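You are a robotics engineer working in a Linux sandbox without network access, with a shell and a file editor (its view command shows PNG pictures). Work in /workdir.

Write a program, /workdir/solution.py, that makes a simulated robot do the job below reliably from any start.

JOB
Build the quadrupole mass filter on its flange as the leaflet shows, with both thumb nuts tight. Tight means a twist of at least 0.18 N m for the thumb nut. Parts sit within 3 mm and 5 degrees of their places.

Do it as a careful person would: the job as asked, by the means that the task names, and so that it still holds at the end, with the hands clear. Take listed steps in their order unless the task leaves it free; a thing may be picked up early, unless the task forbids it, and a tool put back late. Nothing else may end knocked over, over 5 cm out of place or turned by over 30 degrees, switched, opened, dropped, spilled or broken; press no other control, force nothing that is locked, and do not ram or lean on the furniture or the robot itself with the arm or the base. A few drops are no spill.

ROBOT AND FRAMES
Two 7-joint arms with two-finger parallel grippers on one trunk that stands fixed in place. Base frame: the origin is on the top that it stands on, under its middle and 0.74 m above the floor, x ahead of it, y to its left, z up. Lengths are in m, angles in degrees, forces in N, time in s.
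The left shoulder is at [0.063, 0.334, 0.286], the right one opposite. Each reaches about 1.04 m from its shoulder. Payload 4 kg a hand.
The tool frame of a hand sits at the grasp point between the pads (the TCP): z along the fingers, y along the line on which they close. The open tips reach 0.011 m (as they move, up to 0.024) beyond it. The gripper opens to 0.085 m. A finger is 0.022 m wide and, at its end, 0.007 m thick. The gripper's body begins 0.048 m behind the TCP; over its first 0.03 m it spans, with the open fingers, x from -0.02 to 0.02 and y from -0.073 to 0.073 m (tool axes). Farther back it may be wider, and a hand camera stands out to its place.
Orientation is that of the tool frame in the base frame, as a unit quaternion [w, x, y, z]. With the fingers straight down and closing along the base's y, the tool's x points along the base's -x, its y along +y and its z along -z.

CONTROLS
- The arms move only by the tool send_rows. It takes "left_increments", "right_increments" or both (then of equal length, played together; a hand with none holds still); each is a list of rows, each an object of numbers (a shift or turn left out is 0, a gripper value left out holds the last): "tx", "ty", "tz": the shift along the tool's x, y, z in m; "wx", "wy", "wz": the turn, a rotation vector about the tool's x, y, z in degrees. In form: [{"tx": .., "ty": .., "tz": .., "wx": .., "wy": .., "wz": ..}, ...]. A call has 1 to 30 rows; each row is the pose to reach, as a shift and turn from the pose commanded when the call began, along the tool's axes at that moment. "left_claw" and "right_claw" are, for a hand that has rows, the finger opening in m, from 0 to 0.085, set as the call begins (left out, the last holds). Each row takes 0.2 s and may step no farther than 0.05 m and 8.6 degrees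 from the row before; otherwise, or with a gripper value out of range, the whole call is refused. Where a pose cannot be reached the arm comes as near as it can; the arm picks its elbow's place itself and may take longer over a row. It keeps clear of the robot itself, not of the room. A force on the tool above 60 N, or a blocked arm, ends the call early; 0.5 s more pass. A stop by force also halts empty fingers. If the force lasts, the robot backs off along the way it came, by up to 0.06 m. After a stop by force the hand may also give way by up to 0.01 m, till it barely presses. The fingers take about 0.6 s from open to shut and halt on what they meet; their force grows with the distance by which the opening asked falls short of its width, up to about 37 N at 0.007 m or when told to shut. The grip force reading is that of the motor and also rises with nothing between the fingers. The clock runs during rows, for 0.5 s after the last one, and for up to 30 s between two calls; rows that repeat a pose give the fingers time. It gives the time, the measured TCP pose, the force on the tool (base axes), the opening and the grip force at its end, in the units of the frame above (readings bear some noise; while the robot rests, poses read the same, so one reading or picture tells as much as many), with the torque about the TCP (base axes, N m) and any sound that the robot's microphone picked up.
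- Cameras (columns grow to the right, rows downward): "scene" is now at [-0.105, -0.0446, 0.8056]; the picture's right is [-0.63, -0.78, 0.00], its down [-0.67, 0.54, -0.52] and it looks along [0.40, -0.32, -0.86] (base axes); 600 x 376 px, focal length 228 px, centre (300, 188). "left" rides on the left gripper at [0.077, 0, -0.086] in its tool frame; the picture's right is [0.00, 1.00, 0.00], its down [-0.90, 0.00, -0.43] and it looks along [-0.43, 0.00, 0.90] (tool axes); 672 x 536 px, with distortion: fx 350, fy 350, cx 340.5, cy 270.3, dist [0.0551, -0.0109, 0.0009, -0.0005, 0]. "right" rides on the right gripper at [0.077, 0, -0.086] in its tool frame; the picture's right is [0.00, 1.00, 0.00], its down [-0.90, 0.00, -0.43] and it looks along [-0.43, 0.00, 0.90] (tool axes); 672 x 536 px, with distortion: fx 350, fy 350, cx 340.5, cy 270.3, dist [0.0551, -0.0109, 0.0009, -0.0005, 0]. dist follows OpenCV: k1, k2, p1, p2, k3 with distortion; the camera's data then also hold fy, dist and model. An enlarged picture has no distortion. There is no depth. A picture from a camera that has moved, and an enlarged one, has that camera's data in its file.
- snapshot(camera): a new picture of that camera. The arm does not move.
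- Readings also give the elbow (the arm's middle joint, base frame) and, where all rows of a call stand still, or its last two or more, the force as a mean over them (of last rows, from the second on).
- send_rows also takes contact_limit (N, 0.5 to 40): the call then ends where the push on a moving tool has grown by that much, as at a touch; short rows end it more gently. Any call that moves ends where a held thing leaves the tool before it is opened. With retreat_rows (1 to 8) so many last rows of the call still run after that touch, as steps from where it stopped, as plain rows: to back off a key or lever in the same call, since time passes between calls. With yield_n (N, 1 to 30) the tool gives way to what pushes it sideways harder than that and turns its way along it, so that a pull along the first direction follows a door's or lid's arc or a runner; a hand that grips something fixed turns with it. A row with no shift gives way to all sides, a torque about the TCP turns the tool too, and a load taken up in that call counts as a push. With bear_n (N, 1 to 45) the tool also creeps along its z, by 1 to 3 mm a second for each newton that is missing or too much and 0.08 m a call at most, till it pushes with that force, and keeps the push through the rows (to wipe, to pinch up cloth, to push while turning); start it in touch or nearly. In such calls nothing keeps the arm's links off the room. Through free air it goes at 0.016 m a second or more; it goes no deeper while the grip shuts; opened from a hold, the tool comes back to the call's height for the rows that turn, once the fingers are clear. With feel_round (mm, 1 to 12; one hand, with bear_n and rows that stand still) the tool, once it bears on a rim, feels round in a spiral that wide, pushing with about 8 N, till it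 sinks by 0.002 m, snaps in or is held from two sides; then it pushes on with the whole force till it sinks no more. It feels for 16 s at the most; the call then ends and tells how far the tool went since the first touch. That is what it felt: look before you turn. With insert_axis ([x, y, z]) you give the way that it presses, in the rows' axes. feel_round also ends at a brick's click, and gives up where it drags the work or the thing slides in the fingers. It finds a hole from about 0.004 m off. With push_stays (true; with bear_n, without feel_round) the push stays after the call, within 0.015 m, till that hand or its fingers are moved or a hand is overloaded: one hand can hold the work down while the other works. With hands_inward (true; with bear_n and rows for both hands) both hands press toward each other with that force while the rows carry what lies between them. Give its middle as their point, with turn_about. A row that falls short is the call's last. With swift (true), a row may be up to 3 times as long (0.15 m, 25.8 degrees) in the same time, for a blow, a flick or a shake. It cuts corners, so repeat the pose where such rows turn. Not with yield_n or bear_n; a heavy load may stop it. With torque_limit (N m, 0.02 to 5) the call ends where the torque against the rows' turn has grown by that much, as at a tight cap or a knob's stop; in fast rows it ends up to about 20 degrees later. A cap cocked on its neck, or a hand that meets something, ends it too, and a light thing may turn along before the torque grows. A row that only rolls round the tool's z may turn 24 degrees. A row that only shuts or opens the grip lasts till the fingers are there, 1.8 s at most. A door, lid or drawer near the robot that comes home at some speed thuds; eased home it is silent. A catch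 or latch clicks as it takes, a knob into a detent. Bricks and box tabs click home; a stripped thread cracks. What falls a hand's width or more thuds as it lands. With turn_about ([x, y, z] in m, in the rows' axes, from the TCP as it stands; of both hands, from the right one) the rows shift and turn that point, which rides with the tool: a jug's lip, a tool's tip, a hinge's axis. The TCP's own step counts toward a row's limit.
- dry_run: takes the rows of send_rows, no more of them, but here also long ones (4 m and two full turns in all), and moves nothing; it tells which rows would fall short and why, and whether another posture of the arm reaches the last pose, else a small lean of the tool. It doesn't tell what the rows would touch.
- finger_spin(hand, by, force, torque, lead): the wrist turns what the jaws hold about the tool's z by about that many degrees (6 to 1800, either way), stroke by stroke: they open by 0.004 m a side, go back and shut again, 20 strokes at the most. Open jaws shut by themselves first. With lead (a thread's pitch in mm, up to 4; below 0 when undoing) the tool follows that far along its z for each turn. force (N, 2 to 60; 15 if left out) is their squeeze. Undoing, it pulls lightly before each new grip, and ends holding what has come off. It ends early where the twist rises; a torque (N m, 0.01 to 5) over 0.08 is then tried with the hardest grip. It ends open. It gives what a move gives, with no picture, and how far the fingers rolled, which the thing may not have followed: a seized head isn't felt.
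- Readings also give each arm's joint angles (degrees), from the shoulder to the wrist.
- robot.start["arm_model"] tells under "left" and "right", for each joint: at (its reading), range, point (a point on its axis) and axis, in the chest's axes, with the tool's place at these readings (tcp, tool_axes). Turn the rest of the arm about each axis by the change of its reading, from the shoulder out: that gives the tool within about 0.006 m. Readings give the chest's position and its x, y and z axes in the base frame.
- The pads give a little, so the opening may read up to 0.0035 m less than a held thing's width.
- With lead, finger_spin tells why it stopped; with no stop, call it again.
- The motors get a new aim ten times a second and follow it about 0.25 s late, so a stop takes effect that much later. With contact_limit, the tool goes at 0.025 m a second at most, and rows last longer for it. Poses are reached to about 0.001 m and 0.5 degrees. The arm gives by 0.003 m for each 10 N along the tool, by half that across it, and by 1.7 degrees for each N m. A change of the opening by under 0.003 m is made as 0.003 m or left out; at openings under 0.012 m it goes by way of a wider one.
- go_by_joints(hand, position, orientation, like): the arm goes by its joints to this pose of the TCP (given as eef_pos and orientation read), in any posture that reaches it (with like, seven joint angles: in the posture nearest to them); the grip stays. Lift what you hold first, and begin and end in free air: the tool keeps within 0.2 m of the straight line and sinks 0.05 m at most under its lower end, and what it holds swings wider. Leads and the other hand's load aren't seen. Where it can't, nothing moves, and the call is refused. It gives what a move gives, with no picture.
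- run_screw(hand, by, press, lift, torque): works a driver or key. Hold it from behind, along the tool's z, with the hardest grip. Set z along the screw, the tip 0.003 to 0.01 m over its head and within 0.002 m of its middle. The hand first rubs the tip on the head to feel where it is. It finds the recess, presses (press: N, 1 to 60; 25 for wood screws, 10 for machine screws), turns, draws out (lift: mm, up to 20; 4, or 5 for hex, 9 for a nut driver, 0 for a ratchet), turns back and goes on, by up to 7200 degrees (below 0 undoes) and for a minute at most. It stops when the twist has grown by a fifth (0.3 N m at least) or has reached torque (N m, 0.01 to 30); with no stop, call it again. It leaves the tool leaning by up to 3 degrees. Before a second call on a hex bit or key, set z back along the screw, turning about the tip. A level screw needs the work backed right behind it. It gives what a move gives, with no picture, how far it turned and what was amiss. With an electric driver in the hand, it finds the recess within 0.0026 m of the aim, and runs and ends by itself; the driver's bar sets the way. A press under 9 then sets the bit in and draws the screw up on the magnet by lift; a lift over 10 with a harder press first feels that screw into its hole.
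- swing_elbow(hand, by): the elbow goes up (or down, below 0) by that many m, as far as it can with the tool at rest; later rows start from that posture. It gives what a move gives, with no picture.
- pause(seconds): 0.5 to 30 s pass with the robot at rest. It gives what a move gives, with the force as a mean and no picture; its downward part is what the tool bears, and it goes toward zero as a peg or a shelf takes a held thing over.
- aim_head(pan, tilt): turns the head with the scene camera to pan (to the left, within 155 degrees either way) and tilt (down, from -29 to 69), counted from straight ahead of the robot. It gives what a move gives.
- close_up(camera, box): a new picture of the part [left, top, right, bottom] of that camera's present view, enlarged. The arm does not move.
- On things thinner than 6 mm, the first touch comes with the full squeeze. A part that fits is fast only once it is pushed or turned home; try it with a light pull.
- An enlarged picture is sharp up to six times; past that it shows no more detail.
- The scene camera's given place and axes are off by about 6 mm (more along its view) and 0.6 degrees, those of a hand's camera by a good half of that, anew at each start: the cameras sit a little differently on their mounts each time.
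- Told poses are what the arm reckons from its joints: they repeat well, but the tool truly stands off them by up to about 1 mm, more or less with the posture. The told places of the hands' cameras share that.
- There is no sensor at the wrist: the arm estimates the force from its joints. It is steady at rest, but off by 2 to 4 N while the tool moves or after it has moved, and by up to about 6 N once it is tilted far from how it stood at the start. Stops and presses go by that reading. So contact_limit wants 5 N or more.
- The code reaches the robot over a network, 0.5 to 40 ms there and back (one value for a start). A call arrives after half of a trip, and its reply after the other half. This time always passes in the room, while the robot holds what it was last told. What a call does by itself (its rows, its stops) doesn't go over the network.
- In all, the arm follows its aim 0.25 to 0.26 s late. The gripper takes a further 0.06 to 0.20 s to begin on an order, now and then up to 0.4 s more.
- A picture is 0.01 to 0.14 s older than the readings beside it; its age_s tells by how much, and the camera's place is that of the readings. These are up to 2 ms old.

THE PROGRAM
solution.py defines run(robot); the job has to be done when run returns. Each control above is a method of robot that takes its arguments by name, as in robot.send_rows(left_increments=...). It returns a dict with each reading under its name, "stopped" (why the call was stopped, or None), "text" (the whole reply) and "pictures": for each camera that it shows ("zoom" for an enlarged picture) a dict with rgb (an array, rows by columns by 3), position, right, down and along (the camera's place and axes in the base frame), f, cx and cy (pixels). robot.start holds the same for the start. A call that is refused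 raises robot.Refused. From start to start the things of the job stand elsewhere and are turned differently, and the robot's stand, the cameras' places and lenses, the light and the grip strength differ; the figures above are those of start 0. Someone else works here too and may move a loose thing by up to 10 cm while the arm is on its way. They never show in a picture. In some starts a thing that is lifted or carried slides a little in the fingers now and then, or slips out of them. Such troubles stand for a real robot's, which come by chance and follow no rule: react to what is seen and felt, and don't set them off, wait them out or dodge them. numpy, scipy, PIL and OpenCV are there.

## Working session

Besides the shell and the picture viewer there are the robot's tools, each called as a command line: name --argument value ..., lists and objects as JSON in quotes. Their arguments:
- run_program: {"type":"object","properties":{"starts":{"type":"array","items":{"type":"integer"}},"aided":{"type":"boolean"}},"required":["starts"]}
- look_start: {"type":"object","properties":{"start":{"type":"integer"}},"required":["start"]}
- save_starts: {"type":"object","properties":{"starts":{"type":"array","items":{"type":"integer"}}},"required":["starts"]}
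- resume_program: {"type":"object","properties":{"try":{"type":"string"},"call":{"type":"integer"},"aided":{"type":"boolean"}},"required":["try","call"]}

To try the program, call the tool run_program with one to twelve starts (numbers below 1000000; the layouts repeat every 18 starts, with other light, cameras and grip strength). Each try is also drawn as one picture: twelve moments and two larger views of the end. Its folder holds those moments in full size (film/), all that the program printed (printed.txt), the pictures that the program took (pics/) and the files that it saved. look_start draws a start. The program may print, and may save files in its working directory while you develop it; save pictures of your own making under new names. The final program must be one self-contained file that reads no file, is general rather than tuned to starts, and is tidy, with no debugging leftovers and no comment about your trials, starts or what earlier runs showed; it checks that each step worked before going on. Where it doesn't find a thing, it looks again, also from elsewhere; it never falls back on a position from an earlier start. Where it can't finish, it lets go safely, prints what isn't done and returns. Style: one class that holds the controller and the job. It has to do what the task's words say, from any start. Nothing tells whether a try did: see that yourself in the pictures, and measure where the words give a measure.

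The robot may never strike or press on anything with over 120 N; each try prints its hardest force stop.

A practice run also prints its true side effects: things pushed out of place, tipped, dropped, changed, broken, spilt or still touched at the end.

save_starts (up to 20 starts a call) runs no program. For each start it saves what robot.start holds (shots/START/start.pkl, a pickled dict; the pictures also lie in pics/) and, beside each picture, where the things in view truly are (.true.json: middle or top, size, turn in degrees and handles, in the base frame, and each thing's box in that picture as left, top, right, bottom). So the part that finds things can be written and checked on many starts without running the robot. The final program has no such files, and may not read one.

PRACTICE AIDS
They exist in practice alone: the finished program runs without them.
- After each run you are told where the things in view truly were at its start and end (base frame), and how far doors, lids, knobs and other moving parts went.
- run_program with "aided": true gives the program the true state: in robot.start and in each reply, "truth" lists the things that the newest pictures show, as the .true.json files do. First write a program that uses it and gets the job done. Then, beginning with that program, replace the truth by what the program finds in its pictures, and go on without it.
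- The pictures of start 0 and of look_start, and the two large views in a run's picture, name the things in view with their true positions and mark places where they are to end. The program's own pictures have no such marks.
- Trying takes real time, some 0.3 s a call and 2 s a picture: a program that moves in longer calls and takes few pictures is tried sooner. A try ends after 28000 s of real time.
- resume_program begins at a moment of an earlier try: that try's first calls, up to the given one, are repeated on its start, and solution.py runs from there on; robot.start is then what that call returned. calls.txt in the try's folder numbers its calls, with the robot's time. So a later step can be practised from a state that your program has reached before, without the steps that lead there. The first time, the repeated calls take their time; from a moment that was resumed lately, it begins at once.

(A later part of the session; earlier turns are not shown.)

run_program --starts '[100,101,102,103,104,105,106,107,108,109,110,111]' --aided true

```text
start 100: the program ran to its end; ended at 861 s after 631 calls; force stops 0; side effects: wq pole1 was dropped, not set down; wq exit was dropped, not set down; wq upper was dropped, not set down; picture: runs/034_start100/film.png
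truly, at the start (base frame, m): entrance lens middle [0.046, -0.227, 0.018], turned -4.0 degrees; white pole collar middle [0.165, -0.235, 0.024], turned -4.0 degrees; pink pole collar middle [0.188, -0.131, 0.02], turned -132.0 degrees; exit lens middle [0.051, -0.152, 0.02], turned -4.0 degrees; pole rod middle [0.583, -0.13, 0.058], turned -5.0 degrees; pole rod middle [0.627, -0.134, 0.058], turned -5.0 degrees; pole rod middle [0.671, -0.137, 0.058], turned -5.0 degrees; pole rod middle [0.715, -0.141, 0.058], turned -5.0 degrees; long sleeve middle [0.578, -0.186, 0.04], turned -5.0 degrees; short spacer middle [0.677, -0.189, 0.016], turned -18.0 degrees; long sleeve middle [0.71, -0.197, 0.04], turned -5.0 degrees; short spacer middle [0.642, -0.257, 0.016], turned 10.0 degrees; thumb nut middle [0.574, -0.232, 0.016], turned 75.0 degrees; thumb nut middle [0.713, -0.238, 0.016], turned -103.0 degrees; quadrupole leaflet middle [0.731, 0.042, 0.133], turned 10.0 degrees; pole board middle [0.644, -0.191, 0.019], turned -5.0 degrees
truly, at the end (base frame, m): entrance lens middle [0.38, -0.19, 0.026], turned 0.0 degrees; white pole collar middle [0.379, -0.19, 0.035], turned 0.0 degrees; pink pole collar middle [0.38, -0.19, 0.113], turned 180.0 degrees; exit lens middle [0.38, -0.19, 0.138], turned 180.0 degrees; pole rod middle [0.387, -0.182, 0.081], turned -29.0 degrees; pole rod middle [0.372, -0.183, 0.081], turned 11.0 degrees; pole rod middle [0.387, -0.199, 0.081], turned -13.0 degrees; pole rod middle [0.372, -0.199, 0.081], turned -124.0 degrees; long sleeve middle [0.346, -0.19, 0.075], turned -13.0 degrees; short spacer middle [0.414, -0.19, 0.127], turned -44.0 degrees; long sleeve middle [0.414, -0.19, 0.075], turned 0.0 degrees; short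 spacer middle [0.346, -0.19, 0.127], turned 3.0 degrees; thumb nut middle [0.414, -0.19, 0.15], turned 50.0 degrees; thumb nut middle [0.346, -0.19, 0.15], turned -160.0 degrees; blue lab t-shirt middle [0.268, 0.042, 0.043], its own corners (two of the hem, then the upper outer ends) [[0.276, -0.052, 0.004], [0.248, 0.052, 0.002], [0.396, -0.039, 0.012], [0.208, -0.027, 0.001]], the middle of its top edge [0.3, 0.152, 0.004], 12% lying open
Setback: the sleeve slipped out of the fingers.
Setback: the sleeve slipped out of the fingers.
Setback: the pink collar slipped out of the fingers.
Setback: the rod slipped out of the fingers.
Setback: the rod slipped out of the fingers.
Setback: the rod slipped out of the fingers.
Setback: the spacer slipped out of the fingers.
Setback: the exit lens slipped out of the fingers.
Setback: the nut slipped out of the fingers.
Setback: the nut slipped out of the fingers.
The mass filter is built, and both thumb nuts are tight.

start 101: the program ran to its end; ended at 1141 s after 827 calls; force stops 0; side effects: wq pole2 was dropped, not set down; wq entrance was dropped, not set down; wq exit was dropped, not set down; wq lower was dropped, not set down; picture: runs/034_start101/film.png
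truly, at the start (base frame, m): entrance lens middle [0.149, -0.206, 0.018], turned -10.0 degrees; white pole collar middle [0.236, -0.25, 0.022], turned -52.0 degrees; pink pole collar middle [0.281, -0.151, 0.022], turned -10.0 degrees; exit lens middle [0.162, -0.131, 0.02], turned -10.0 degrees; pole rod middle [0.694, -0.122, 0.058], turned -10.0 degrees; pole rod middle [0.737, -0.13, 0.058], turned -10.0 degrees; pole rod middle [0.78, -0.137, 0.058], turned -10.0 degrees; pole rod middle [0.824, -0.145, 0.058], turned -10.0 degrees; long sleeve middle [0.684, -0.177, 0.04], turned -10.0 degrees; short spacer middle [0.727, -0.185, 0.016], turned -10.0 degrees; long sleeve middle [0.814, -0.2, 0.04], turned -10.0 degrees; thumb nut middle [0.688, -0.242, 0.016], turned -55.0 degrees; thumb nut middle [0.757, -0.256, 0.016], turned -122.0 degrees; blue lab t-shirt middle [0.367, 0.042, 0.044], its own corners (two of the hem, then the upper outer ends) [[0.376, -0.052, 0.004], [0.348, 0.052, 0.002], [0.496, -0.038, 0.012], [0.308, -0.027, 0.001]], the middle of its top edge [0.4, 0.153, 0.004], 12% lying open; quadrupole flange middle [0.48, -0.19, 0.077], turned 0.0 degrees; quadrupole leaflet middle [0.821, 0.062, 0.133], turned -12.0 degrees
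truly, at the end (base frame, m): entrance lens middle [0.565, -0.204, 0.026], turned 18.0 degrees; white pole collar middle [0.565, -0.203, 0.035], turned 18.0 degrees; pink pole collar middle [0.565, -0.203, 0.113], turned 18.0 degrees; exit lens middle [0.565, -0.204, 0.138], turned -161.0 degrees; pole rod middle [0.555, -0.198, 0.081], turned -9.0 degrees; pole rod middle [0.575, -0.209, 0.081], turned -39.0 degrees; pole rod middle [0.569, -0.193, 0.081], turned 29.0 degrees; pole rod middle [0.559, -0.213, 0.081], turned 145.0 degrees; long sleeve middle [0.532, -0.214, 0.075], turned 42.0 degrees; short spacer middle [0.532, -0.214, 0.127], turned 23.0 degrees; long sleeve middle [0.596, -0.193, 0.075], turned -5.0 degrees; thumb nut middle [0.532, -0.214, 0.15], turned -53.0 degrees; thumb nut middle [0.597, -0.193, 0.15], turned -92.0 degrees; blue lab t-shirt middle [0.367, 0.042, 0.044], its own corners (two of the hem, then the upper outer ends) [[0.376, -0.052, 0.004], [0.348, 0.052, 0.002], [0.496, -0.038, 0.012], [0.308, -0.027, 0.001]], the middle of its top edge [0.4, 0.153, 0.004], 12% lying open
Setback: the white collar slipped out of the fingers.
Setback: the right arm was held up on its way.
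Setback: the sleeve slipped out of the fingers.
Setback: the sleeve slipped out of the fingers.
Setback: the rod slipped out of the fingers.
Setback: the spacer slipped out of the fingers.
Setback: the spacer slipped out of the fingers.
Setback: the exit lens slipped out of the fingers.
The mass filter is built, and both thumb nuts are tight.

start 102: the program ran to its end; ended at 693 s after 509 calls; force stops 0; side effects: none; picture: runs/034_start102/film.png
truly, at the start (base frame, m): entrance lens middle [0.044, -0.216, 0.018], turned -2.0 degrees; white pole collar middle [0.151, -0.25, 0.021], turned -86.0 degrees; pink pole collar middle [0.177, -0.124, 0.022], turned -172.0 degrees; exit lens middle [0.046, -0.14, 0.02], turned -2.0 degrees; pole rod middle [0.587, -0.124, 0.058], turned -6.0 degrees; pole rod middle [0.631, -0.129, 0.058], turned -6.0 degrees; pole rod middle [0.675, -0.134, 0.058], turned -6.0 degrees; pole rod middle [0.718, -0.139, 0.058], turned -6.0 degrees; long sleeve middle [0.581, -0.18, 0.04], turned -6.0 degrees; short spacer middle [0.641, -0.158, 0.016], turned 9.0 degrees; long sleeve middle [0.712, -0.195, 0.04], turned -6.0 degrees; short spacer middle [0.683, -0.192, 0.016], turned -44.0 degrees; thumb nut middle [0.6, -0.235, 0.016], turned -6.0 degrees; thumb nut middle [0.682, -0.244, 0.016], turned -6.0 degrees; quadrupole leaflet middle [0.688, 0.069, 0.133], turned 13.0 degrees; pole board middle [0.647, -0.187, 0.019], turned -6.0 degrees
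truly, at the end (base frame, m): entrance lens middle [0.38, -0.19, 0.026], turned 0.0 degrees; white pole collar middle [0.38, -0.189, 0.035], turned -180.0 degrees; pink pole collar middle [0.38, -0.19, 0.113], turned -180.0 degrees; exit lens middle [0.38, -0.19, 0.138], turned 0.0 degrees; pole rod middle [0.388, -0.181, 0.081], turned -15.0 degrees; pole rod middle [0.388, -0.197, 0.081], turned -12.0 degrees; pole rod middle [0.372, -0.182, 0.081], turned 9.0 degrees; pole rod middle [0.372, -0.198, 0.081], turned -35.0 degrees; long sleeve middle [0.346, -0.189, 0.075], turned -21.0 degrees; short spacer middle [0.414, -0.19, 0.127], turned -61.0 degrees; long sleeve middle [0.414, -0.189, 0.075], turned -35.0 degrees; short spacer middle [0.346, -0.19, 0.127], turned -16.0 degrees; thumb nut middle [0.346, -0.19, 0.15], turned 9.0 degrees; thumb nut middle [0.414, -0.19, 0.15], turned 8.0 degrees; blue lab t-shirt middle [0.267, 0.042, 0.043], its own corners (two of the hem, then the upper outer ends) [[0.278, -0.053, 0.002], [0.248, 0.052, 0.002], [0.397, -0.038, 0.012], [0.208, -0.027, 0.001]], the middle of its top edge [0.3, 0.153, 0.004], 12% lying open
Setback: the white collar slipped out of the fingers.
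Setback: the spacer slipped out of the fingers.
Setback: the exit lens slipped out of the fingers.
The mass filter is built, and both thumb nuts are tight.

start 103: the program ran to its end; ended at 979 s after 732 calls; force stops 0; side effects: wq lower was dropped, not set down; wq pole0 was dropped, not set down; wq pole3 was dropped, not set down; picture: runs/034_start103/film.png
truly, at the start (base frame, m): entrance lens middle [0.049, -0.235, 0.018], turned 0.0 degrees; white pole collar middle [0.177, -0.256, 0.022], turned 54.0 degrees; pink pole collar middle [0.169, -0.159, 0.022], turned 0.0 degrees; exit lens middle [0.049, -0.159, 0.02], turned 0.0 degrees; pole rod middle [0.581, -0.128, 0.058], turned 3.0 degrees; pole rod middle [0.625, -0.126, 0.058], turned 3.0 degrees; pole rod middle [0.669, -0.123, 0.058], turned 3.0 degrees; pole rod middle [0.713, -0.12, 0.058], turned 3.0 degrees; long sleeve middle [0.584, -0.184, 0.04], turned 3.0 degrees; short spacer middle [0.659, -0.184, 0.016], turned 70.0 degrees; long sleeve middle [0.716, -0.176, 0.04], turned 3.0 degrees; short spacer middle [0.656, -0.227, 0.016], turned 45.0 degrees; thumb nut middle [0.613, -0.234, 0.016], turned 3.0 degrees; thumb nut middle [0.694, -0.23, 0.016], turned 3.0 degrees; quadrupole leaflet middle [0.643, 0.099, 0.133], turned -3.0 degrees; pole board middle [0.65, -0.18, 0.019], turned 3.0 degrees
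truly, at the end (base frame, m): entrance lens middle [0.38, -0.189, 0.026], turned 0.0 degrees; white pole collar middle [0.38, -0.19, 0.035], turned -1.0 degrees; pink pole collar middle [0.38, -0.189, 0.113], turned 0.0 degrees; exit lens middle [0.381, -0.19, 0.138], turned -180.0 degrees; pole rod middle [0.388, -0.182, 0.081], turned -101.0 degrees; pole rod middle [0.372, -0.181, 0.081], turned 18.0 degrees; pole rod middle [0.388, -0.198, 0.081], turned -4.0 degrees; pole rod middle [0.372, -0.198, 0.081], turned 100.0 degrees; long sleeve middle [0.346, -0.19, 0.075], turned -8.0 degrees; short spacer middle [0.414, -0.189, 0.127], turned 71.0 degrees; long sleeve middle [0.414, -0.19, 0.075], turned -25.0 degrees; short spacer middle [0.346, -0.19, 0.127], turned 59.0 degrees; thumb nut middle [0.414, -0.19, 0.15], turned 4.0 degrees; thumb nut middle [0.346, -0.19, 0.15], turned 19.0 degrees; blue lab t-shirt middle [0.267, 0.042, 0.044], its own corners (two of the hem, then the upper outer ends) [[0.276, -0.052, 0.004], [0.248, 0.052, 0.002], [0.396, -0.038, 0.012], [0.208, -0.027, 0.001]], the middle of its top edge [0.3, 0.153, 0.004], 12% lying open
Setback: the white collar slipped out of the fingers.
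Setback: the rod slipped out of the fingers.
Setback: the rod cannot be made out between the fingers.
Setback: the rod slipped out of the fingers.
Setback: the rod does not go in.
Setback: the exit lens slipped out of the fingers.
Setback: the fingers met something on their way to the exit lens.
The mass filter is built, and both thumb nuts are tight.

start 104: the program ran to its end; ended at 883 s after 649 calls; force stops 0; side effects: wq pole2 was dropped, not set down; wq pole3 was dropped, not set down; wq pole0 was dropped, not set down; picture: runs/034_start104/film.png
truly, at the start (base frame, m): entrance lens middle [0.053, -0.21, 0.018], turned -7.0 degrees; white pole collar middle [0.189, -0.239, 0.024], turned 42.0 degrees; pink pole collar middle [0.161, -0.123, 0.021], turned -86.0 degrees; exit lens middle [0.063, -0.135, 0.02], turned -7.0 degrees; pole rod middle [0.58, -0.127, 0.058], turned -2.0 degrees; pole rod middle [0.624, -0.128, 0.058], turned -2.0 degrees; pole rod middle [0.668, -0.13, 0.058], turned -2.0 degrees; pole rod middle [0.712, -0.131, 0.058], turned -2.0 degrees; long sleeve middle [0.578, -0.183, 0.04], turned -2.0 degrees; short spacer middle [0.621, -0.165, 0.016], turned 44.0 degrees; long sleeve middle [0.71, -0.187, 0.04], turned -2.0 degrees; short spacer middle [0.591, -0.156, 0.016], turned -78.0 degrees; thumb nut middle [0.622, -0.223, 0.016], turned -61.0 degrees; thumb nut middle [0.695, -0.257, 0.016], turned 42.0 degrees; blue lab t-shirt middle [0.267, 0.042, 0.044], its own corners (two of the hem, then the upper outer ends) [[0.276, -0.052, 0.004], [0.248, 0.052, 0.002], [0.396, -0.039, 0.012], [0.208, -0.027, 0.001]], the middle of its top edge [0.3, 0.152, 0.004], 12% lying open; quadrupole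 leaflet middle [0.638, 0.095, 0.133], turned -5.0 degrees
truly, at the end (base frame, m): entrance lens middle [0.38, -0.19, 0.026], turned 0.0 degrees; white pole collar middle [0.38, -0.19, 0.035], turned 179.0 degrees; pink pole collar middle [0.38, -0.19, 0.113], turned -180.0 degrees; exit lens middle [0.38, -0.19, 0.138], turned -1.0 degrees; pole rod middle [0.388, -0.182, 0.081], turned 11.0 degrees; pole rod middle [0.372, -0.182, 0.081], turned -4.0 degrees; pole rod middle [0.388, -0.199, 0.081], turned -15.0 degrees; pole rod middle [0.372, -0.198, 0.081], turned 105.0 degrees; long sleeve middle [0.346, -0.19, 0.075], turned 13.0 degrees; short spacer middle [0.414, -0.19, 0.127], turned 16.0 degrees; long sleeve middle [0.414, -0.19, 0.075], turned 14.0 degrees; short spacer middle [0.346, -0.19, 0.127], turned -157.0 degrees; thumb nut middle [0.346, -0.19, 0.15], turned -77.0 degrees; thumb nut middle [0.414, -0.19, 0.15], turned -179.0 degrees; blue lab t-shirt middle [0.267, 0.042, 0.044], its own corners (two of the hem, then the upper outer ends) [[0.276, -0.052, 0.004], [0.248, 0.052, 0.002], [0.396, -0.039, 0.012], [0.208, -0.027, 0.001]], the middle of its top edge [0.3, 0.152, 0.004], 12% lying open
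Setback: the sleeve slipped out of the fingers.
Setback: the rod slipped out of the fingers.
Setback: the rod slipped out of the fingers.
Setback: the rod slipped out of the fingers.
Setback: the spacer slipped out of the fingers.
Setback: the spacer slipped out of the fingers.
Setback: the nut slipped out of the fingers.
The mass filter is built, and both thumb nuts are tight.

start 105: the program ran to its end; ended at 1302 s after 853 calls; force stops 0; side effects: none; picture: runs/034_start105/film.png
truly, at the start (base frame, m): entrance lens middle [0.049, -0.217, 0.018], turned -8.0 degrees; white pole collar middle [0.168, -0.233, 0.024], turned -8.0 degrees; pink pole collar middle [0.166, -0.174, 0.022], turned 172.0 degrees; exit lens middle [0.059, -0.141, 0.02], turned -8.0 degrees; pole rod middle [0.582, -0.136, 0.058], turned 3.0 degrees; pole rod middle [0.626, -0.133, 0.058], turned 3.0 degrees; pole rod middle [0.67, -0.131, 0.058], turned 3.0 degrees; pole rod middle [0.714, -0.129, 0.058], turned 3.0 degrees; long sleeve middle [0.585, -0.192, 0.04], turned 3.0 degrees; short spacer middle [0.647, -0.257, 0.016], turned 120.0 degrees; long sleeve middle [0.717, -0.185, 0.04], turned 3.0 degrees; short spacer middle [0.633, -0.205, 0.016], turned 96.0 degrees; thumb nut middle [0.578, -0.23, 0.016], turned -126.0 degrees; thumb nut middle [0.694, -0.238, 0.016], turned 3.0 degrees; blue lab t-shirt middle [0.267, 0.042, 0.044], its own corners (two of the hem, then the upper outer ends) [[0.276, -0.052, 0.004], [0.248, 0.052, 0.002], [0.396, -0.038, 0.012], [0.208, -0.027, 0.001]], the middle of its top edge [0.3, 0.153, 0.004], 12% lying open; quadrupole flange middle [0.38, -0.19, 0.077], turned 0.0 degrees
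truly, at the end (base frame, m): entrance lens middle [0.38, -0.19, 0.026], turned 1.0 degrees; white pole collar middle [0.38, -0.19, 0.035], turned 1.0 degrees; pink pole collar middle [0.381, -0.189, 0.113], turned -179.0 degrees; exit lens middle [0.381, -0.19, 0.138], turned 1.0 degrees; pole rod middle [0.388, -0.182, 0.081], turned -10.0 degrees; pole rod middle [0.372, -0.181, 0.081], turned 39.0 degrees; pole rod middle [0.388, -0.197, 0.081], turned -11.0 degrees; pole rod middle [0.372, -0.198, 0.081], turned -9.0 degrees; long sleeve middle [0.346, -0.19, 0.075], turned -9.0 degrees; short spacer middle [0.415, -0.189, 0.127], turned 134.0 degrees; long sleeve middle [0.414, -0.189, 0.075], turned -22.0 degrees; short spacer middle [0.347, -0.19, 0.127], turned -157.0 degrees; thumb nut middle [0.346, -0.19, 0.15], turned -125.0 degrees; thumb nut middle [0.414, -0.189, 0.15], turned 4.0 degrees; blue lab t-shirt middle [0.267, 0.042, 0.044], its own corners (two of the hem, then the upper outer ends) [[0.276, -0.052, 0.004], [0.248, 0.052, 0.002], [0.396, -0.038, 0.012], [0.208, -0.027, 0.001]], the middle of its top edge [0.3, 0.153, 0.004], 12% lying open
Setback: the entrance lens slipped out of the fingers.
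Setback: there is no way to take the entrance lens.
Setback: there is no way to take the entrance lens.
Setback: the rod slipped out of the fingers.
Setback: the rod cannot be brought to the flange.
Setback: the fingers met something on their way to the rod.
Setback: the fingers met something on their way to the rod.
Setback: the spacer slipped out of the fingers.
The mass filter is built, and both thumb nuts are tight.

start 106: the program ran to its end; ended at 1350 s after 883 calls; force stops 0; side effects: none; picture: runs/034_start106/film.png
truly, at the start (base frame, m): entrance lens middle [0.045, -0.209, 0.018], turned 4.0 degrees; white pole collar middle [0.165, -0.2, 0.024], turned 4.0 degrees; pink pole collar middle [0.159, -0.124, 0.022], turned 4.0 degrees; exit lens middle [0.039, -0.134, 0.02], turned 4.0 degrees; pole rod middle [0.584, -0.137, 0.058], turned 1.0 degrees; pole rod middle [0.628, -0.136, 0.058], turned 1.0 degrees; pole rod middle [0.672, -0.136, 0.058], turned 1.0 degrees; pole rod middle [0.716, -0.135, 0.058], turned 1.0 degrees; long sleeve middle [0.585, -0.193, 0.04], turned 1.0 degrees; long sleeve middle [0.717, -0.191, 0.04], turned 1.0 degrees; thumb nut middle [0.606, -0.248, 0.016], turned -35.0 degrees; blue lab t-shirt middle [0.267, 0.042, 0.044], its own corners (two of the hem, then the upper outer ends) [[0.276, -0.052, 0.004], [0.248, 0.052, 0.002], [0.396, -0.038, 0.012], [0.208, -0.027, 0.001]], the middle of its top edge [0.3, 0.153, 0.004], 12% lying open; quadrupole flange middle [0.38, -0.19, 0.077], turned 0.0 degrees; quadrupole leaflet middle [0.665, 0.055, 0.133], turned -15.0 degrees; lens board middle [0.102, -0.167, 0.008], turned 4.0 degrees; pole board middle [0.651, -0.192, 0.019],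 turned 1.0 degrees
truly, at the end (base frame, m): entrance lens middle [0.379, -0.19, 0.026], turned 0.0 degrees; white pole collar middle [0.38, -0.19, 0.035], turned 0.0 degrees; pink pole collar middle [0.38, -0.19, 0.113], turned 0.0 degrees; exit lens middle [0.38, -0.19, 0.138], turned -180.0 degrees; pole rod middle [0.388, -0.182, 0.081], turned -11.0 degrees; pole rod middle [0.388, -0.198, 0.081], turned 13.0 degrees; pole rod middle [0.372, -0.182, 0.081], turned -1.0 degrees; pole rod middle [0.372, -0.198, 0.081], turned 100.0 degrees; long sleeve middle [0.414, -0.19, 0.075], turned 9.0 degrees; short spacer middle [0.414, -0.19, 0.127], turned 136.0 degrees; long sleeve middle [0.346, -0.19, 0.075], turned 31.0 degrees; short spacer middle [0.346, -0.19, 0.127], turned -61.0 degrees; thumb nut middle [0.414, -0.19, 0.15], turned -48.0 degrees; thumb nut middle [0.346, -0.19, 0.15], turned -6.0 degrees; blue lab t-shirt middle [0.268, 0.042, 0.043], its own corners (two of the hem, then the upper outer ends) [[0.281, -0.057, 0.003], [0.248, 0.052, 0.002], [0.397, -0.038, 0.012], [0.208, -0.027, 0.001]], the middle of its top edge [0.3, 0.153, 0.004], 12% lying open
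Setback: the sleeve slipped out of the fingers.
Setback: the right arm was held up on its way.
Setback: the rod slipped out of the fingers.
Setback: the spacer slipped out of the fingers.
Setback: the exit lens slipped out of the fingers.
Setback: the nut slipped out of the fingers.
Setback: the left arm was held up on its way.
The mass filter is built, and both thumb nuts are tight.

start 107: the program ran to its end; ended at 1035 s after 657 calls; force stops 0; side effects: wq pole3 on the floor; wq upper was dropped, not set down; wq lower was dropped, not set down; wq pole3 was dropped, not set down; wq pole0 was dropped, not set down; picture: runs/034_start107/film.png
truly, at the start (base frame, m): entrance lens middle [0.05, -0.228, 0.018], turned 0.0 degrees; white pole collar middle [0.191, -0.261, 0.022], turned 37.0 degrees; pink pole collar middle [0.17, -0.152, 0.022], turned 0.0 degrees; exit lens middle [0.05, -0.152, 0.02], turned 0.0 degrees; pole rod middle [0.581, -0.143, 0.058], turned -9.0 degrees; pole rod middle [0.625, -0.15, 0.058], turned -9.0 degrees; pole rod middle [0.668, -0.157, 0.058], turned -9.0 degrees; pole rod middle [0.711, -0.165, 0.058], turned -9.0 degrees; long sleeve middle [0.572, -0.199, 0.04], turned -9.0 degrees; short spacer middle [0.7, -0.246, 0.016], turned -8.0 degrees; long sleeve middle [0.702, -0.22, 0.04], turned -9.0 degrees; short spacer middle [0.659, -0.213, 0.016], turned -9.0 degrees; thumb nut middle [0.589, -0.254, 0.016], turned -9.0 degrees; thumb nut middle [0.652, -0.244, 0.016], turned 79.0 degrees; quadrupole leaflet middle [0.65, 0.094, 0.133], turned 2.0 degrees; pole board middle [0.637, -0.209, 0.019], turned -9.0 degrees
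truly, at the end (base frame, m): entrance lens middle [0.38, -0.19, 0.026], turned 0.0 degrees; white pole collar middle [0.38, -0.189, 0.035], turned -180.0 degrees; pink pole collar middle [0.38, -0.19, 0.113], turned 1.0 degrees; exit lens middle [0.05, -0.152, 0.02], turned 0.0 degrees; pole rod middle [0.387, -0.197, 0.081], turned 9.0 degrees; pole rod middle [0.372, -0.182, 0.081], turned 5.0 degrees; pole rod middle [0.388, -0.181, 0.081], turned -27.0 degrees; pole rod middle [0.38, -0.557, -0.734], turned -1.0 degrees; long sleeve middle [0.414, -0.189, 0.075], turned -31.0 degrees; short spacer middle [0.7, -0.246, 0.016], turned -8.0 degrees; long sleeve middle [0.346, -0.19, 0.075], turned -7.0 degrees; short spacer middle [0.659, -0.213, 0.016], turned -9.0 degrees; thumb nut middle [0.589, -0.254, 0.016], turned -9.0 degrees; thumb nut middle [0.652, -0.244, 0.016], turned 79.0 degrees; lens board middle [0.11, -0.19, 0.008], turned 0.0 degrees; blue lab t-shirt middle [0.268, 0.042, 0.043], its own corners (two of the hem, then the upper outer ends) [[0.276, -0.054, 0.003], [0.248, 0.052, 0.002], [0.395, -0.037, 0.013], [0.208, -0.027, 0.001]], the middle of its top edge [0.3, 0.153, 0.004], 12% lying open
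Setback: the white collar slipped out of the fingers.
Setback: the pink collar slipped out of the fingers.
Setback: the rod slipped out of the fingers.
Setback: the rod slipped out of the fingers.
Setback: the rod is not where it was seen.
Setback: the rod is not where it was seen.
Setback: no rod is to be seen.
Setback: the rod is not where it was seen.
Setback: no rod is to be seen.
Setback: the rod is not where it was seen.
eback (most recent call last):
  File "solution.py", line 1655, in run
    try: b.build()
         ~~~~~~~^^
  File "solution.py", line 1569, in build
    self.install(step)
    ~~~~~~~~~~~~^^^^^^
  File "solution.py", line 1601, in g
    try: r = f(s, *a, **k)
             ~^^^^^^^^^^^^
  File "solution.py", line 1465, in install
    self.fetch(step, self.locate(step.kind, attempt))
                     ~~~~~~~~~~~^^^^^^^^^^^^^^^^^^^^
  File "solution.py", line 1687, in _loc2
    if attempt >= 7: raise SystemError('enough')
                     ^^^^^^^^^^^^^^^^^^^^^^^^^^^
SystemError: enough

start 108: the program ran to its end; ended at 1049 s after 706 calls; force stops 0; side effects: wq pole3 was dropped, not set down; wq pole0 was dropped, not set down; wq exit was dropped, not set down; picture: runs/034_start108/film.png
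truly, at the start (base frame, m): entrance lens middle [0.038, -0.2, 0.018], turned -4.0 degrees; white pole collar middle [0.159, -0.225, 0.024], turned -173.0 degrees; pink pole collar middle [0.163, -0.133, 0.022], turned -4.0 degrees; exit lens middle [0.043, -0.124, 0.02], turned -4.0 degrees; pole rod middle [0.601, -0.121, 0.058], turned -12.0 degrees; pole rod middle [0.644, -0.13, 0.058], turned -12.0 degrees; pole rod middle [0.687, -0.139, 0.058], turned -12.0 degrees; pole rod middle [0.73, -0.149, 0.058], turned -12.0 degrees; long sleeve middle [0.589, -0.176, 0.04], turned -12.0 degrees; short spacer middle [0.651, -0.18, 0.016], turned 15.0 degrees; long sleeve middle [0.718, -0.203, 0.04], turned -12.0 degrees; short spacer middle [0.62, -0.224, 0.016], turned -159.0 degrees; thumb nut middle [0.584, -0.21, 0.016], turned 80.0 degrees; thumb nut middle [0.674, -0.229, 0.016], turned -6.0 degrees; quadrupole leaflet middle [0.637, 0.151, 0.133], turned -13.0 degrees; pole board middle [0.654, -0.19, 0.019], turned -12.0 degrees
truly, at the end (base frame, m): entrance lens middle [0.38, -0.189, 0.026], turned 0.0 degrees; white pole collar middle [0.38, -0.189, 0.035], turned 0.0 degrees; pink pole collar middle [0.38, -0.189, 0.113], turned 0.0 degrees; exit lens middle [0.38, -0.19, 0.138], turned 0.0 degrees; pole rod middle [0.388, -0.197, 0.081], turned 146.0 degrees; pole rod middle [0.372, -0.182, 0.081], turned -1.0 degrees; pole rod middle [0.388, -0.181, 0.081], turned -35.0 degrees; pole rod middle [0.373, -0.197, 0.081], turned 101.0 degrees; long sleeve middle [0.346, -0.19, 0.075], turned -9.0 degrees; short spacer middle [0.414, -0.19, 0.127], turned -19.0 degrees; long sleeve middle [0.414, -0.189, 0.075], turned -22.0 degrees; short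 spacer middle [0.346, -0.19, 0.127], turned -143.0 degrees; thumb nut middle [0.346, -0.19, 0.15], turned 66.0 degrees; thumb nut middle [0.414, -0.19, 0.15], turned 91.0 degrees; blue lab t-shirt middle [0.267, 0.042, 0.044], its own corners (two of the hem, then the upper outer ends) [[0.276, -0.052, 0.004], [0.248, 0.052, 0.002], [0.396, -0.038, 0.012], [0.208, -0.027, 0.001]], the middle of its top edge [0.3, 0.153, 0.004], 12% lying open; quadrupole leaflet middle [0.637, 0.151, 0.133], turned -13.0 degrees
Setback: the white collar slipped out of the fingers.
Setback: the rod slipped out of the fingers.
Setback: the rod slipped out of the fingers.
Setback: the rod slipped out of the fingers.
Setback: the exit lens slipped out of the fingers.
Setback: the nut slipped out of the fingers.
Setback: the nut slipped out of the fingers.
Setback: the nut cannot go into its seat as it is held.
The mass filter is built, and both thumb nuts are tight.

start 109: the program ran to its end; ended at 2264 s after 1514 calls; force stops 0; side effects: wq nut0 on the floor; picture: runs/034_start109/film.png
truly, at the start (base frame, m): entrance lens middle [0.155, -0.205, 0.018], turned -14.0 degrees; white pole collar middle [0.239, -0.246, 0.024], turned 13.0 degrees; pink pole collar middle [0.29, -0.161, 0.022], turned -14.0 degrees; exit lens middle [0.174, -0.132, 0.02], turned -14.0 degrees; pole rod middle [0.672, -0.137, 0.058], turned 1.0 degrees; pole rod middle [0.716, -0.136, 0.058], turned 1.0 degrees; pole rod middle [0.76, -0.136, 0.058], turned 1.0 degrees; pole rod middle [0.804, -0.135, 0.058], turned 1.0 degrees; long sleeve middle [0.672, -0.193, 0.04], turned 1.0 degrees; short spacer middle [0.769, -0.2, 0.016], turned -140.0 degrees; long sleeve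 middle [0.804, -0.191, 0.04], turned 1.0 degrees; short spacer middle [0.815, -0.235, 0.016], turned -69.0 degrees; thumb nut middle [0.698, -0.244, 0.016], turned 1.0 degrees; thumb nut middle [0.78, -0.243, 0.016], turned 1.0 degrees; quadrupole leaflet middle [0.803, 0.1, 0.133], turned 20.0 degrees; blue lab t-shirt middle [0.367, 0.042, 0.044], its own corners (two of the hem, then the upper outer ends) [[0.376, -0.052, 0.004], [0.348, 0.052, 0.002], [0.496, -0.039, 0.012], [0.308, -0.027, 0.001]], the middle of its top edge [0.4, 0.152, 0.004], 12% lying open
truly, at the end (base frame, m): white pole collar middle [0.483, -0.197, 0.035], turned -8.0 degrees; pink pole collar middle [0.484, -0.196, 0.113], turned -8.0 degrees; exit lens middle [0.484, -0.197, 0.138], turned -8.0 degrees; pole rod middle [0.477, -0.188, 0.081], turned 8.0 degrees; pole rod middle [0.49, -0.206, 0.081], turned -51.0 degrees; pole rod middle [0.492, -0.19, 0.081], turned -2.0 degrees; long sleeve middle [0.45, -0.191, 0.075], turned -38.0 degrees; short spacer middle [0.518, -0.201, 0.127], turned -90.0 degrees; long sleeve middle [0.517, -0.201, 0.075], turned -11.0 degrees; short spacer middle [0.45, -0.191, 0.127], turned -124.0 degrees; thumb nut middle [-0.324, -0.038, -0.732], turned -98.0 degrees; thumb nut middle [0.45, -0.191, 0.15], turned 24.0 degrees; pole board middle [0.738, -0.192, 0.019], turned 1.0 degrees; blue lab t-shirt middle [0.367, 0.042, 0.043], its own corners (two of the hem, then the upper outer ends) [[0.376, -0.052, 0.004], [0.348, 0.052, 0.002], [0.497, -0.038, 0.012], [0.308, -0.027, 0.001]], the middle of its top edge [0.4, 0.152, 0.004], 12% lying open; quadrupole flange middle [0.484, -0.196, 0.077], turned -8.0 degrees; quadrupole leaflet middle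 [0.803, 0.106, 0.133], turned 18.0 degrees
Setback: the entrance lens slipped out of the fingers.
Setback: the white collar slipped out of the fingers.
Setback: the sleeve slipped out of the fingers.
Setback: the fingers met something on their way to the sleeve.
Setback: the fingers met something on their way to the sleeve.
Setback: the fingers met something on their way to the sleeve.
Setback: there is no way to take the sleeve.
Setback: the spacer slipped out of the fingers.
Setback: the nut slipped out of the fingers.
Setback: the nut slipped out of the fingers.
Setback: no nut is to be seen.
Setback: no nut is to be seen.
Setback: it found no way there; nothing moved.
Setback: the nut is not where it was seen.
Setback: it found no way there; nothing moved.
Setback: no nut is to be seen.
eback (most recent call last):
  File "solution.py", line 1655, in run
    try: b.build()
         ~~~~~~~^^
  File "solution.py", line 1569, in build
    self.install(step)
    ~~~~~~~~~~~~^^^^^^
  File "solution.py", line 1601, in g
    try: r = f(s, *a, **k)
             ~^^^^^^^^^^^^
  File "solution.py", line 1465, in install
    self.fetch(step, self.locate(step.kind, attempt))
                     ~~~~~~~~~~~^^^^^^^^^^^^^^^^^^^^
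  File "solution.py", line 1687, in _loc2
    if attempt >= 7: raise SystemError('enough')
                     ^^^^^^^^^^^^^^^^^^^^^^^^^^^
SystemError: enough

start 110: the program ran to its end; ended at 801 s after 522 calls; force stops 0; side effects: none; picture: runs/034_start110/film.png
truly, at the start (base frame, m): entrance lens middle [0.065, -0.227, 0.018], turned 2.0 degrees; white pole collar middle [0.182, -0.213, 0.024], turned 175.0 degrees; pink pole collar middle [0.182, -0.147, 0.022], turned 2.0 degrees; exit lens middle [0.062, -0.151, 0.02], turned 2.0 degrees; pole rod middle [0.575, -0.166, 0.058], turned 8.0 degrees; pole rod middle [0.619, -0.159, 0.058], turned 8.0 degrees; pole rod middle [0.662, -0.153, 0.058], turned 8.0 degrees; pole rod middle [0.706, -0.146, 0.058], turned 8.0 degrees; long sleeve middle [0.583, -0.221, 0.04], turned 8.0 degrees; short spacer middle [0.656, -0.244, 0.016], turned -93.0 degrees; long sleeve middle [0.714, -0.202, 0.04], turned 8.0 degrees; short spacer middle [0.67, -0.208, 0.016], turned 8.0 degrees; thumb nut middle [0.6, -0.258, 0.016], turned 105.0 degrees; thumb nut middle [0.697, -0.257, 0.016], turned 8.0 degrees; quadrupole leaflet middle [0.656, 0.02, 0.133], turned -1.0 degrees; pole board middle [0.649, -0.211, 0.019], turned 8.0 degrees
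truly, at the end (base frame, m): entrance lens middle [0.38, -0.19, 0.026], turned 0.0 degrees; white pole collar middle [0.38, -0.19, 0.035], turned -180.0 degrees; pink pole collar middle [0.38, -0.19, 0.113], turned 0.0 degrees; exit lens middle [0.191, -0.172, 0.017], turned 84.0 degrees; pole rod middle [0.388, -0.182, 0.081], turned -11.0 degrees; pole rod middle [0.372, -0.182, 0.081], turned 40.0 degrees; pole rod middle [0.388, -0.198, 0.081], turned 12.0 degrees; pole rod middle [0.372, -0.198, 0.081], turned -11.0 degrees; long sleeve middle [0.346, -0.19, 0.075], turned -61.0 degrees; short spacer middle [0.346, -0.19, 0.127], turned -59.0 degrees; long sleeve middle [0.414, -0.19, 0.075], turned 51.0 degrees; short spacer middle [0.414, -0.19, 0.127], turned 11.0 degrees; thumb nut middle [0.6, -0.258, 0.016], turned 105.0 degrees; thumb nut middle [0.697, -0.257, 0.016], turned 8.0 degrees; lens board middle [0.124, -0.188, 0.008], turned 2.0 degrees; quadrupole flange middle [0.38, -0.19, 0.077], turned 0.0 degrees
Setback: the sleeve slipped out of the fingers.
Setback: the exit lens slipped out of the fingers.
Setback: the fingers met something on their way to the exit lens.
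Setback: the fingers met something on their way to the exit lens.
eback (most recent call last):
  File "solution.py", line 1655, in run
    try: b.build()
         ~~~~~~~^^
  File "solution.py", line 1569, in build
    self.install(step)
    ~~~~~~~~~~~~^^^^^^
  File "solution.py", line 1601, in g
    try: r = f(s, *a, **k)
             ~^^^^^^^^^^^^
  File "solution.py", line 1465, in install
    self.fetch(step, self.locate(step.kind, attempt))
                     ~~~~~~~~~~~^^^^^^^^^^^^^^^^^^^^
  File "solution.py", line 1687, in _loc2
    if attempt >= 7: raise SystemError('enough')
                     ^^^^^^^^^^^^^^^^^^^^^^^^^^^
SystemError: enough

start 111: the program ran to its end; ended at 370 s after 199 calls; force stops 0; side effects: none; picture: runs/034_start111/film.png
truly, at the start (base frame, m): entrance lens middle [0.056, -0.231, 0.018], turned -2.0 degrees; white pole collar middle [0.176, -0.234, 0.024], turned -2.0 degrees; pink pole collar middle [0.168, -0.171, 0.022], turned 176.0 degrees; exit lens middle [0.058, -0.155, 0.02], turned -2.0 degrees; pole rod middle [0.582, -0.142, 0.058], turned 5.0 degrees; pole rod middle [0.626, -0.138, 0.058], turned 5.0 degrees; pole rod middle [0.67, -0.134, 0.058], turned 5.0 degrees; pole rod middle [0.714, -0.131, 0.058], turned 5.0 degrees; long sleeve middle [0.587, -0.198, 0.04], turned 5.0 degrees; short spacer middle [0.615, -0.184, 0.016], turned 65.0 degrees; long sleeve middle [0.718, -0.186, 0.04], turned 5.0 degrees; short spacer middle [0.666, -0.184, 0.016], turned -77.0 degrees; thumb nut middle [0.646, -0.232, 0.016], turned 32.0 degrees; thumb nut middle [0.698, -0.24, 0.016], turned 5.0 degrees; blue lab t-shirt middle [0.267, 0.042, 0.044], its own corners (two of the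 hem, then the upper outer ends) [[0.276, -0.052, 0.004], [0.248, 0.052, 0.002], [0.396, -0.038, 0.012], [0.208, -0.027, 0.001]], the middle of its top edge [0.3, 0.153, 0.004], 12% lying open; quadrupole flange middle [0.38, -0.19, 0.077], turned 0.0 degrees
truly, at the end (base frame, m): entrance lens middle [0.234, -0.132, 0.011], turned -21.0 degrees; white pole collar middle [0.176, -0.235, 0.024], turned -2.0 degrees; pink pole collar middle [0.168, -0.171, 0.022], turned 175.0 degrees; exit lens middle [0.059, -0.155, 0.02], turned -2.0 degrees; pole rod middle [0.582, -0.142, 0.058], turned 5.0 degrees; pole rod middle [0.626, -0.138, 0.058], turned 5.0 degrees; pole rod middle [0.67, -0.134, 0.058], turned 5.0 degrees; pole rod middle [0.714, -0.131, 0.058], turned 5.0 degrees; long sleeve middle [0.587, -0.198, 0.04], turned 5.0 degrees; short spacer middle [0.615, -0.184, 0.016], turned 65.0 degrees; long sleeve middle [0.718, -0.186, 0.04], turned 5.0 degrees; short spacer middle [0.666, -0.184, 0.016], turned -77.0 degrees; thumb nut middle [0.646, -0.232, 0.016], turned 32.0 degrees; thumb nut middle [0.698, -0.24, 0.016], turned 5.0 degrees; quadrupole flange middle [0.38, -0.19, 0.077], turned 0.0 degrees; blue lab t-shirt middle [0.267, 0.042, 0.044], its own corners (two of the hem, then the upper outer ends) [[0.276, -0.052, 0.004], [0.248, 0.052, 0.002], [0.396, -0.038, 0.012], [0.208, -0.027, 0.001]], the middle of its top edge [0.3, 0.153, 0.004], 12% lying open
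Setback: the entrance lens slipped out of the fingers.
eback (most recent call last):
  File "solution.py", line 1655, in run
    try: b.build()
         ~~~~~~~^^
  File "solution.py", line 1569, in build
    self.install(step)
    ~~~~~~~~~~~~^^^^^^
  File "solution.py", line 1601, in g
    try: r = f(s, *a, **k)
             ~^^^^^^^^^^^^
  File "solution.py", line 1465, in install
    self.fetch(step, self.locate(step.kind, attempt))
                     ~~~~~~~~~~~^^^^^^^^^^^^^^^^^^^^
  File "solution.py", line 1687, in _loc2
    if attempt >= 7: raise SystemError('enough')
                     ^^^^^^^^^^^^^^^^^^^^^^^^^^^
SystemError: enough
```

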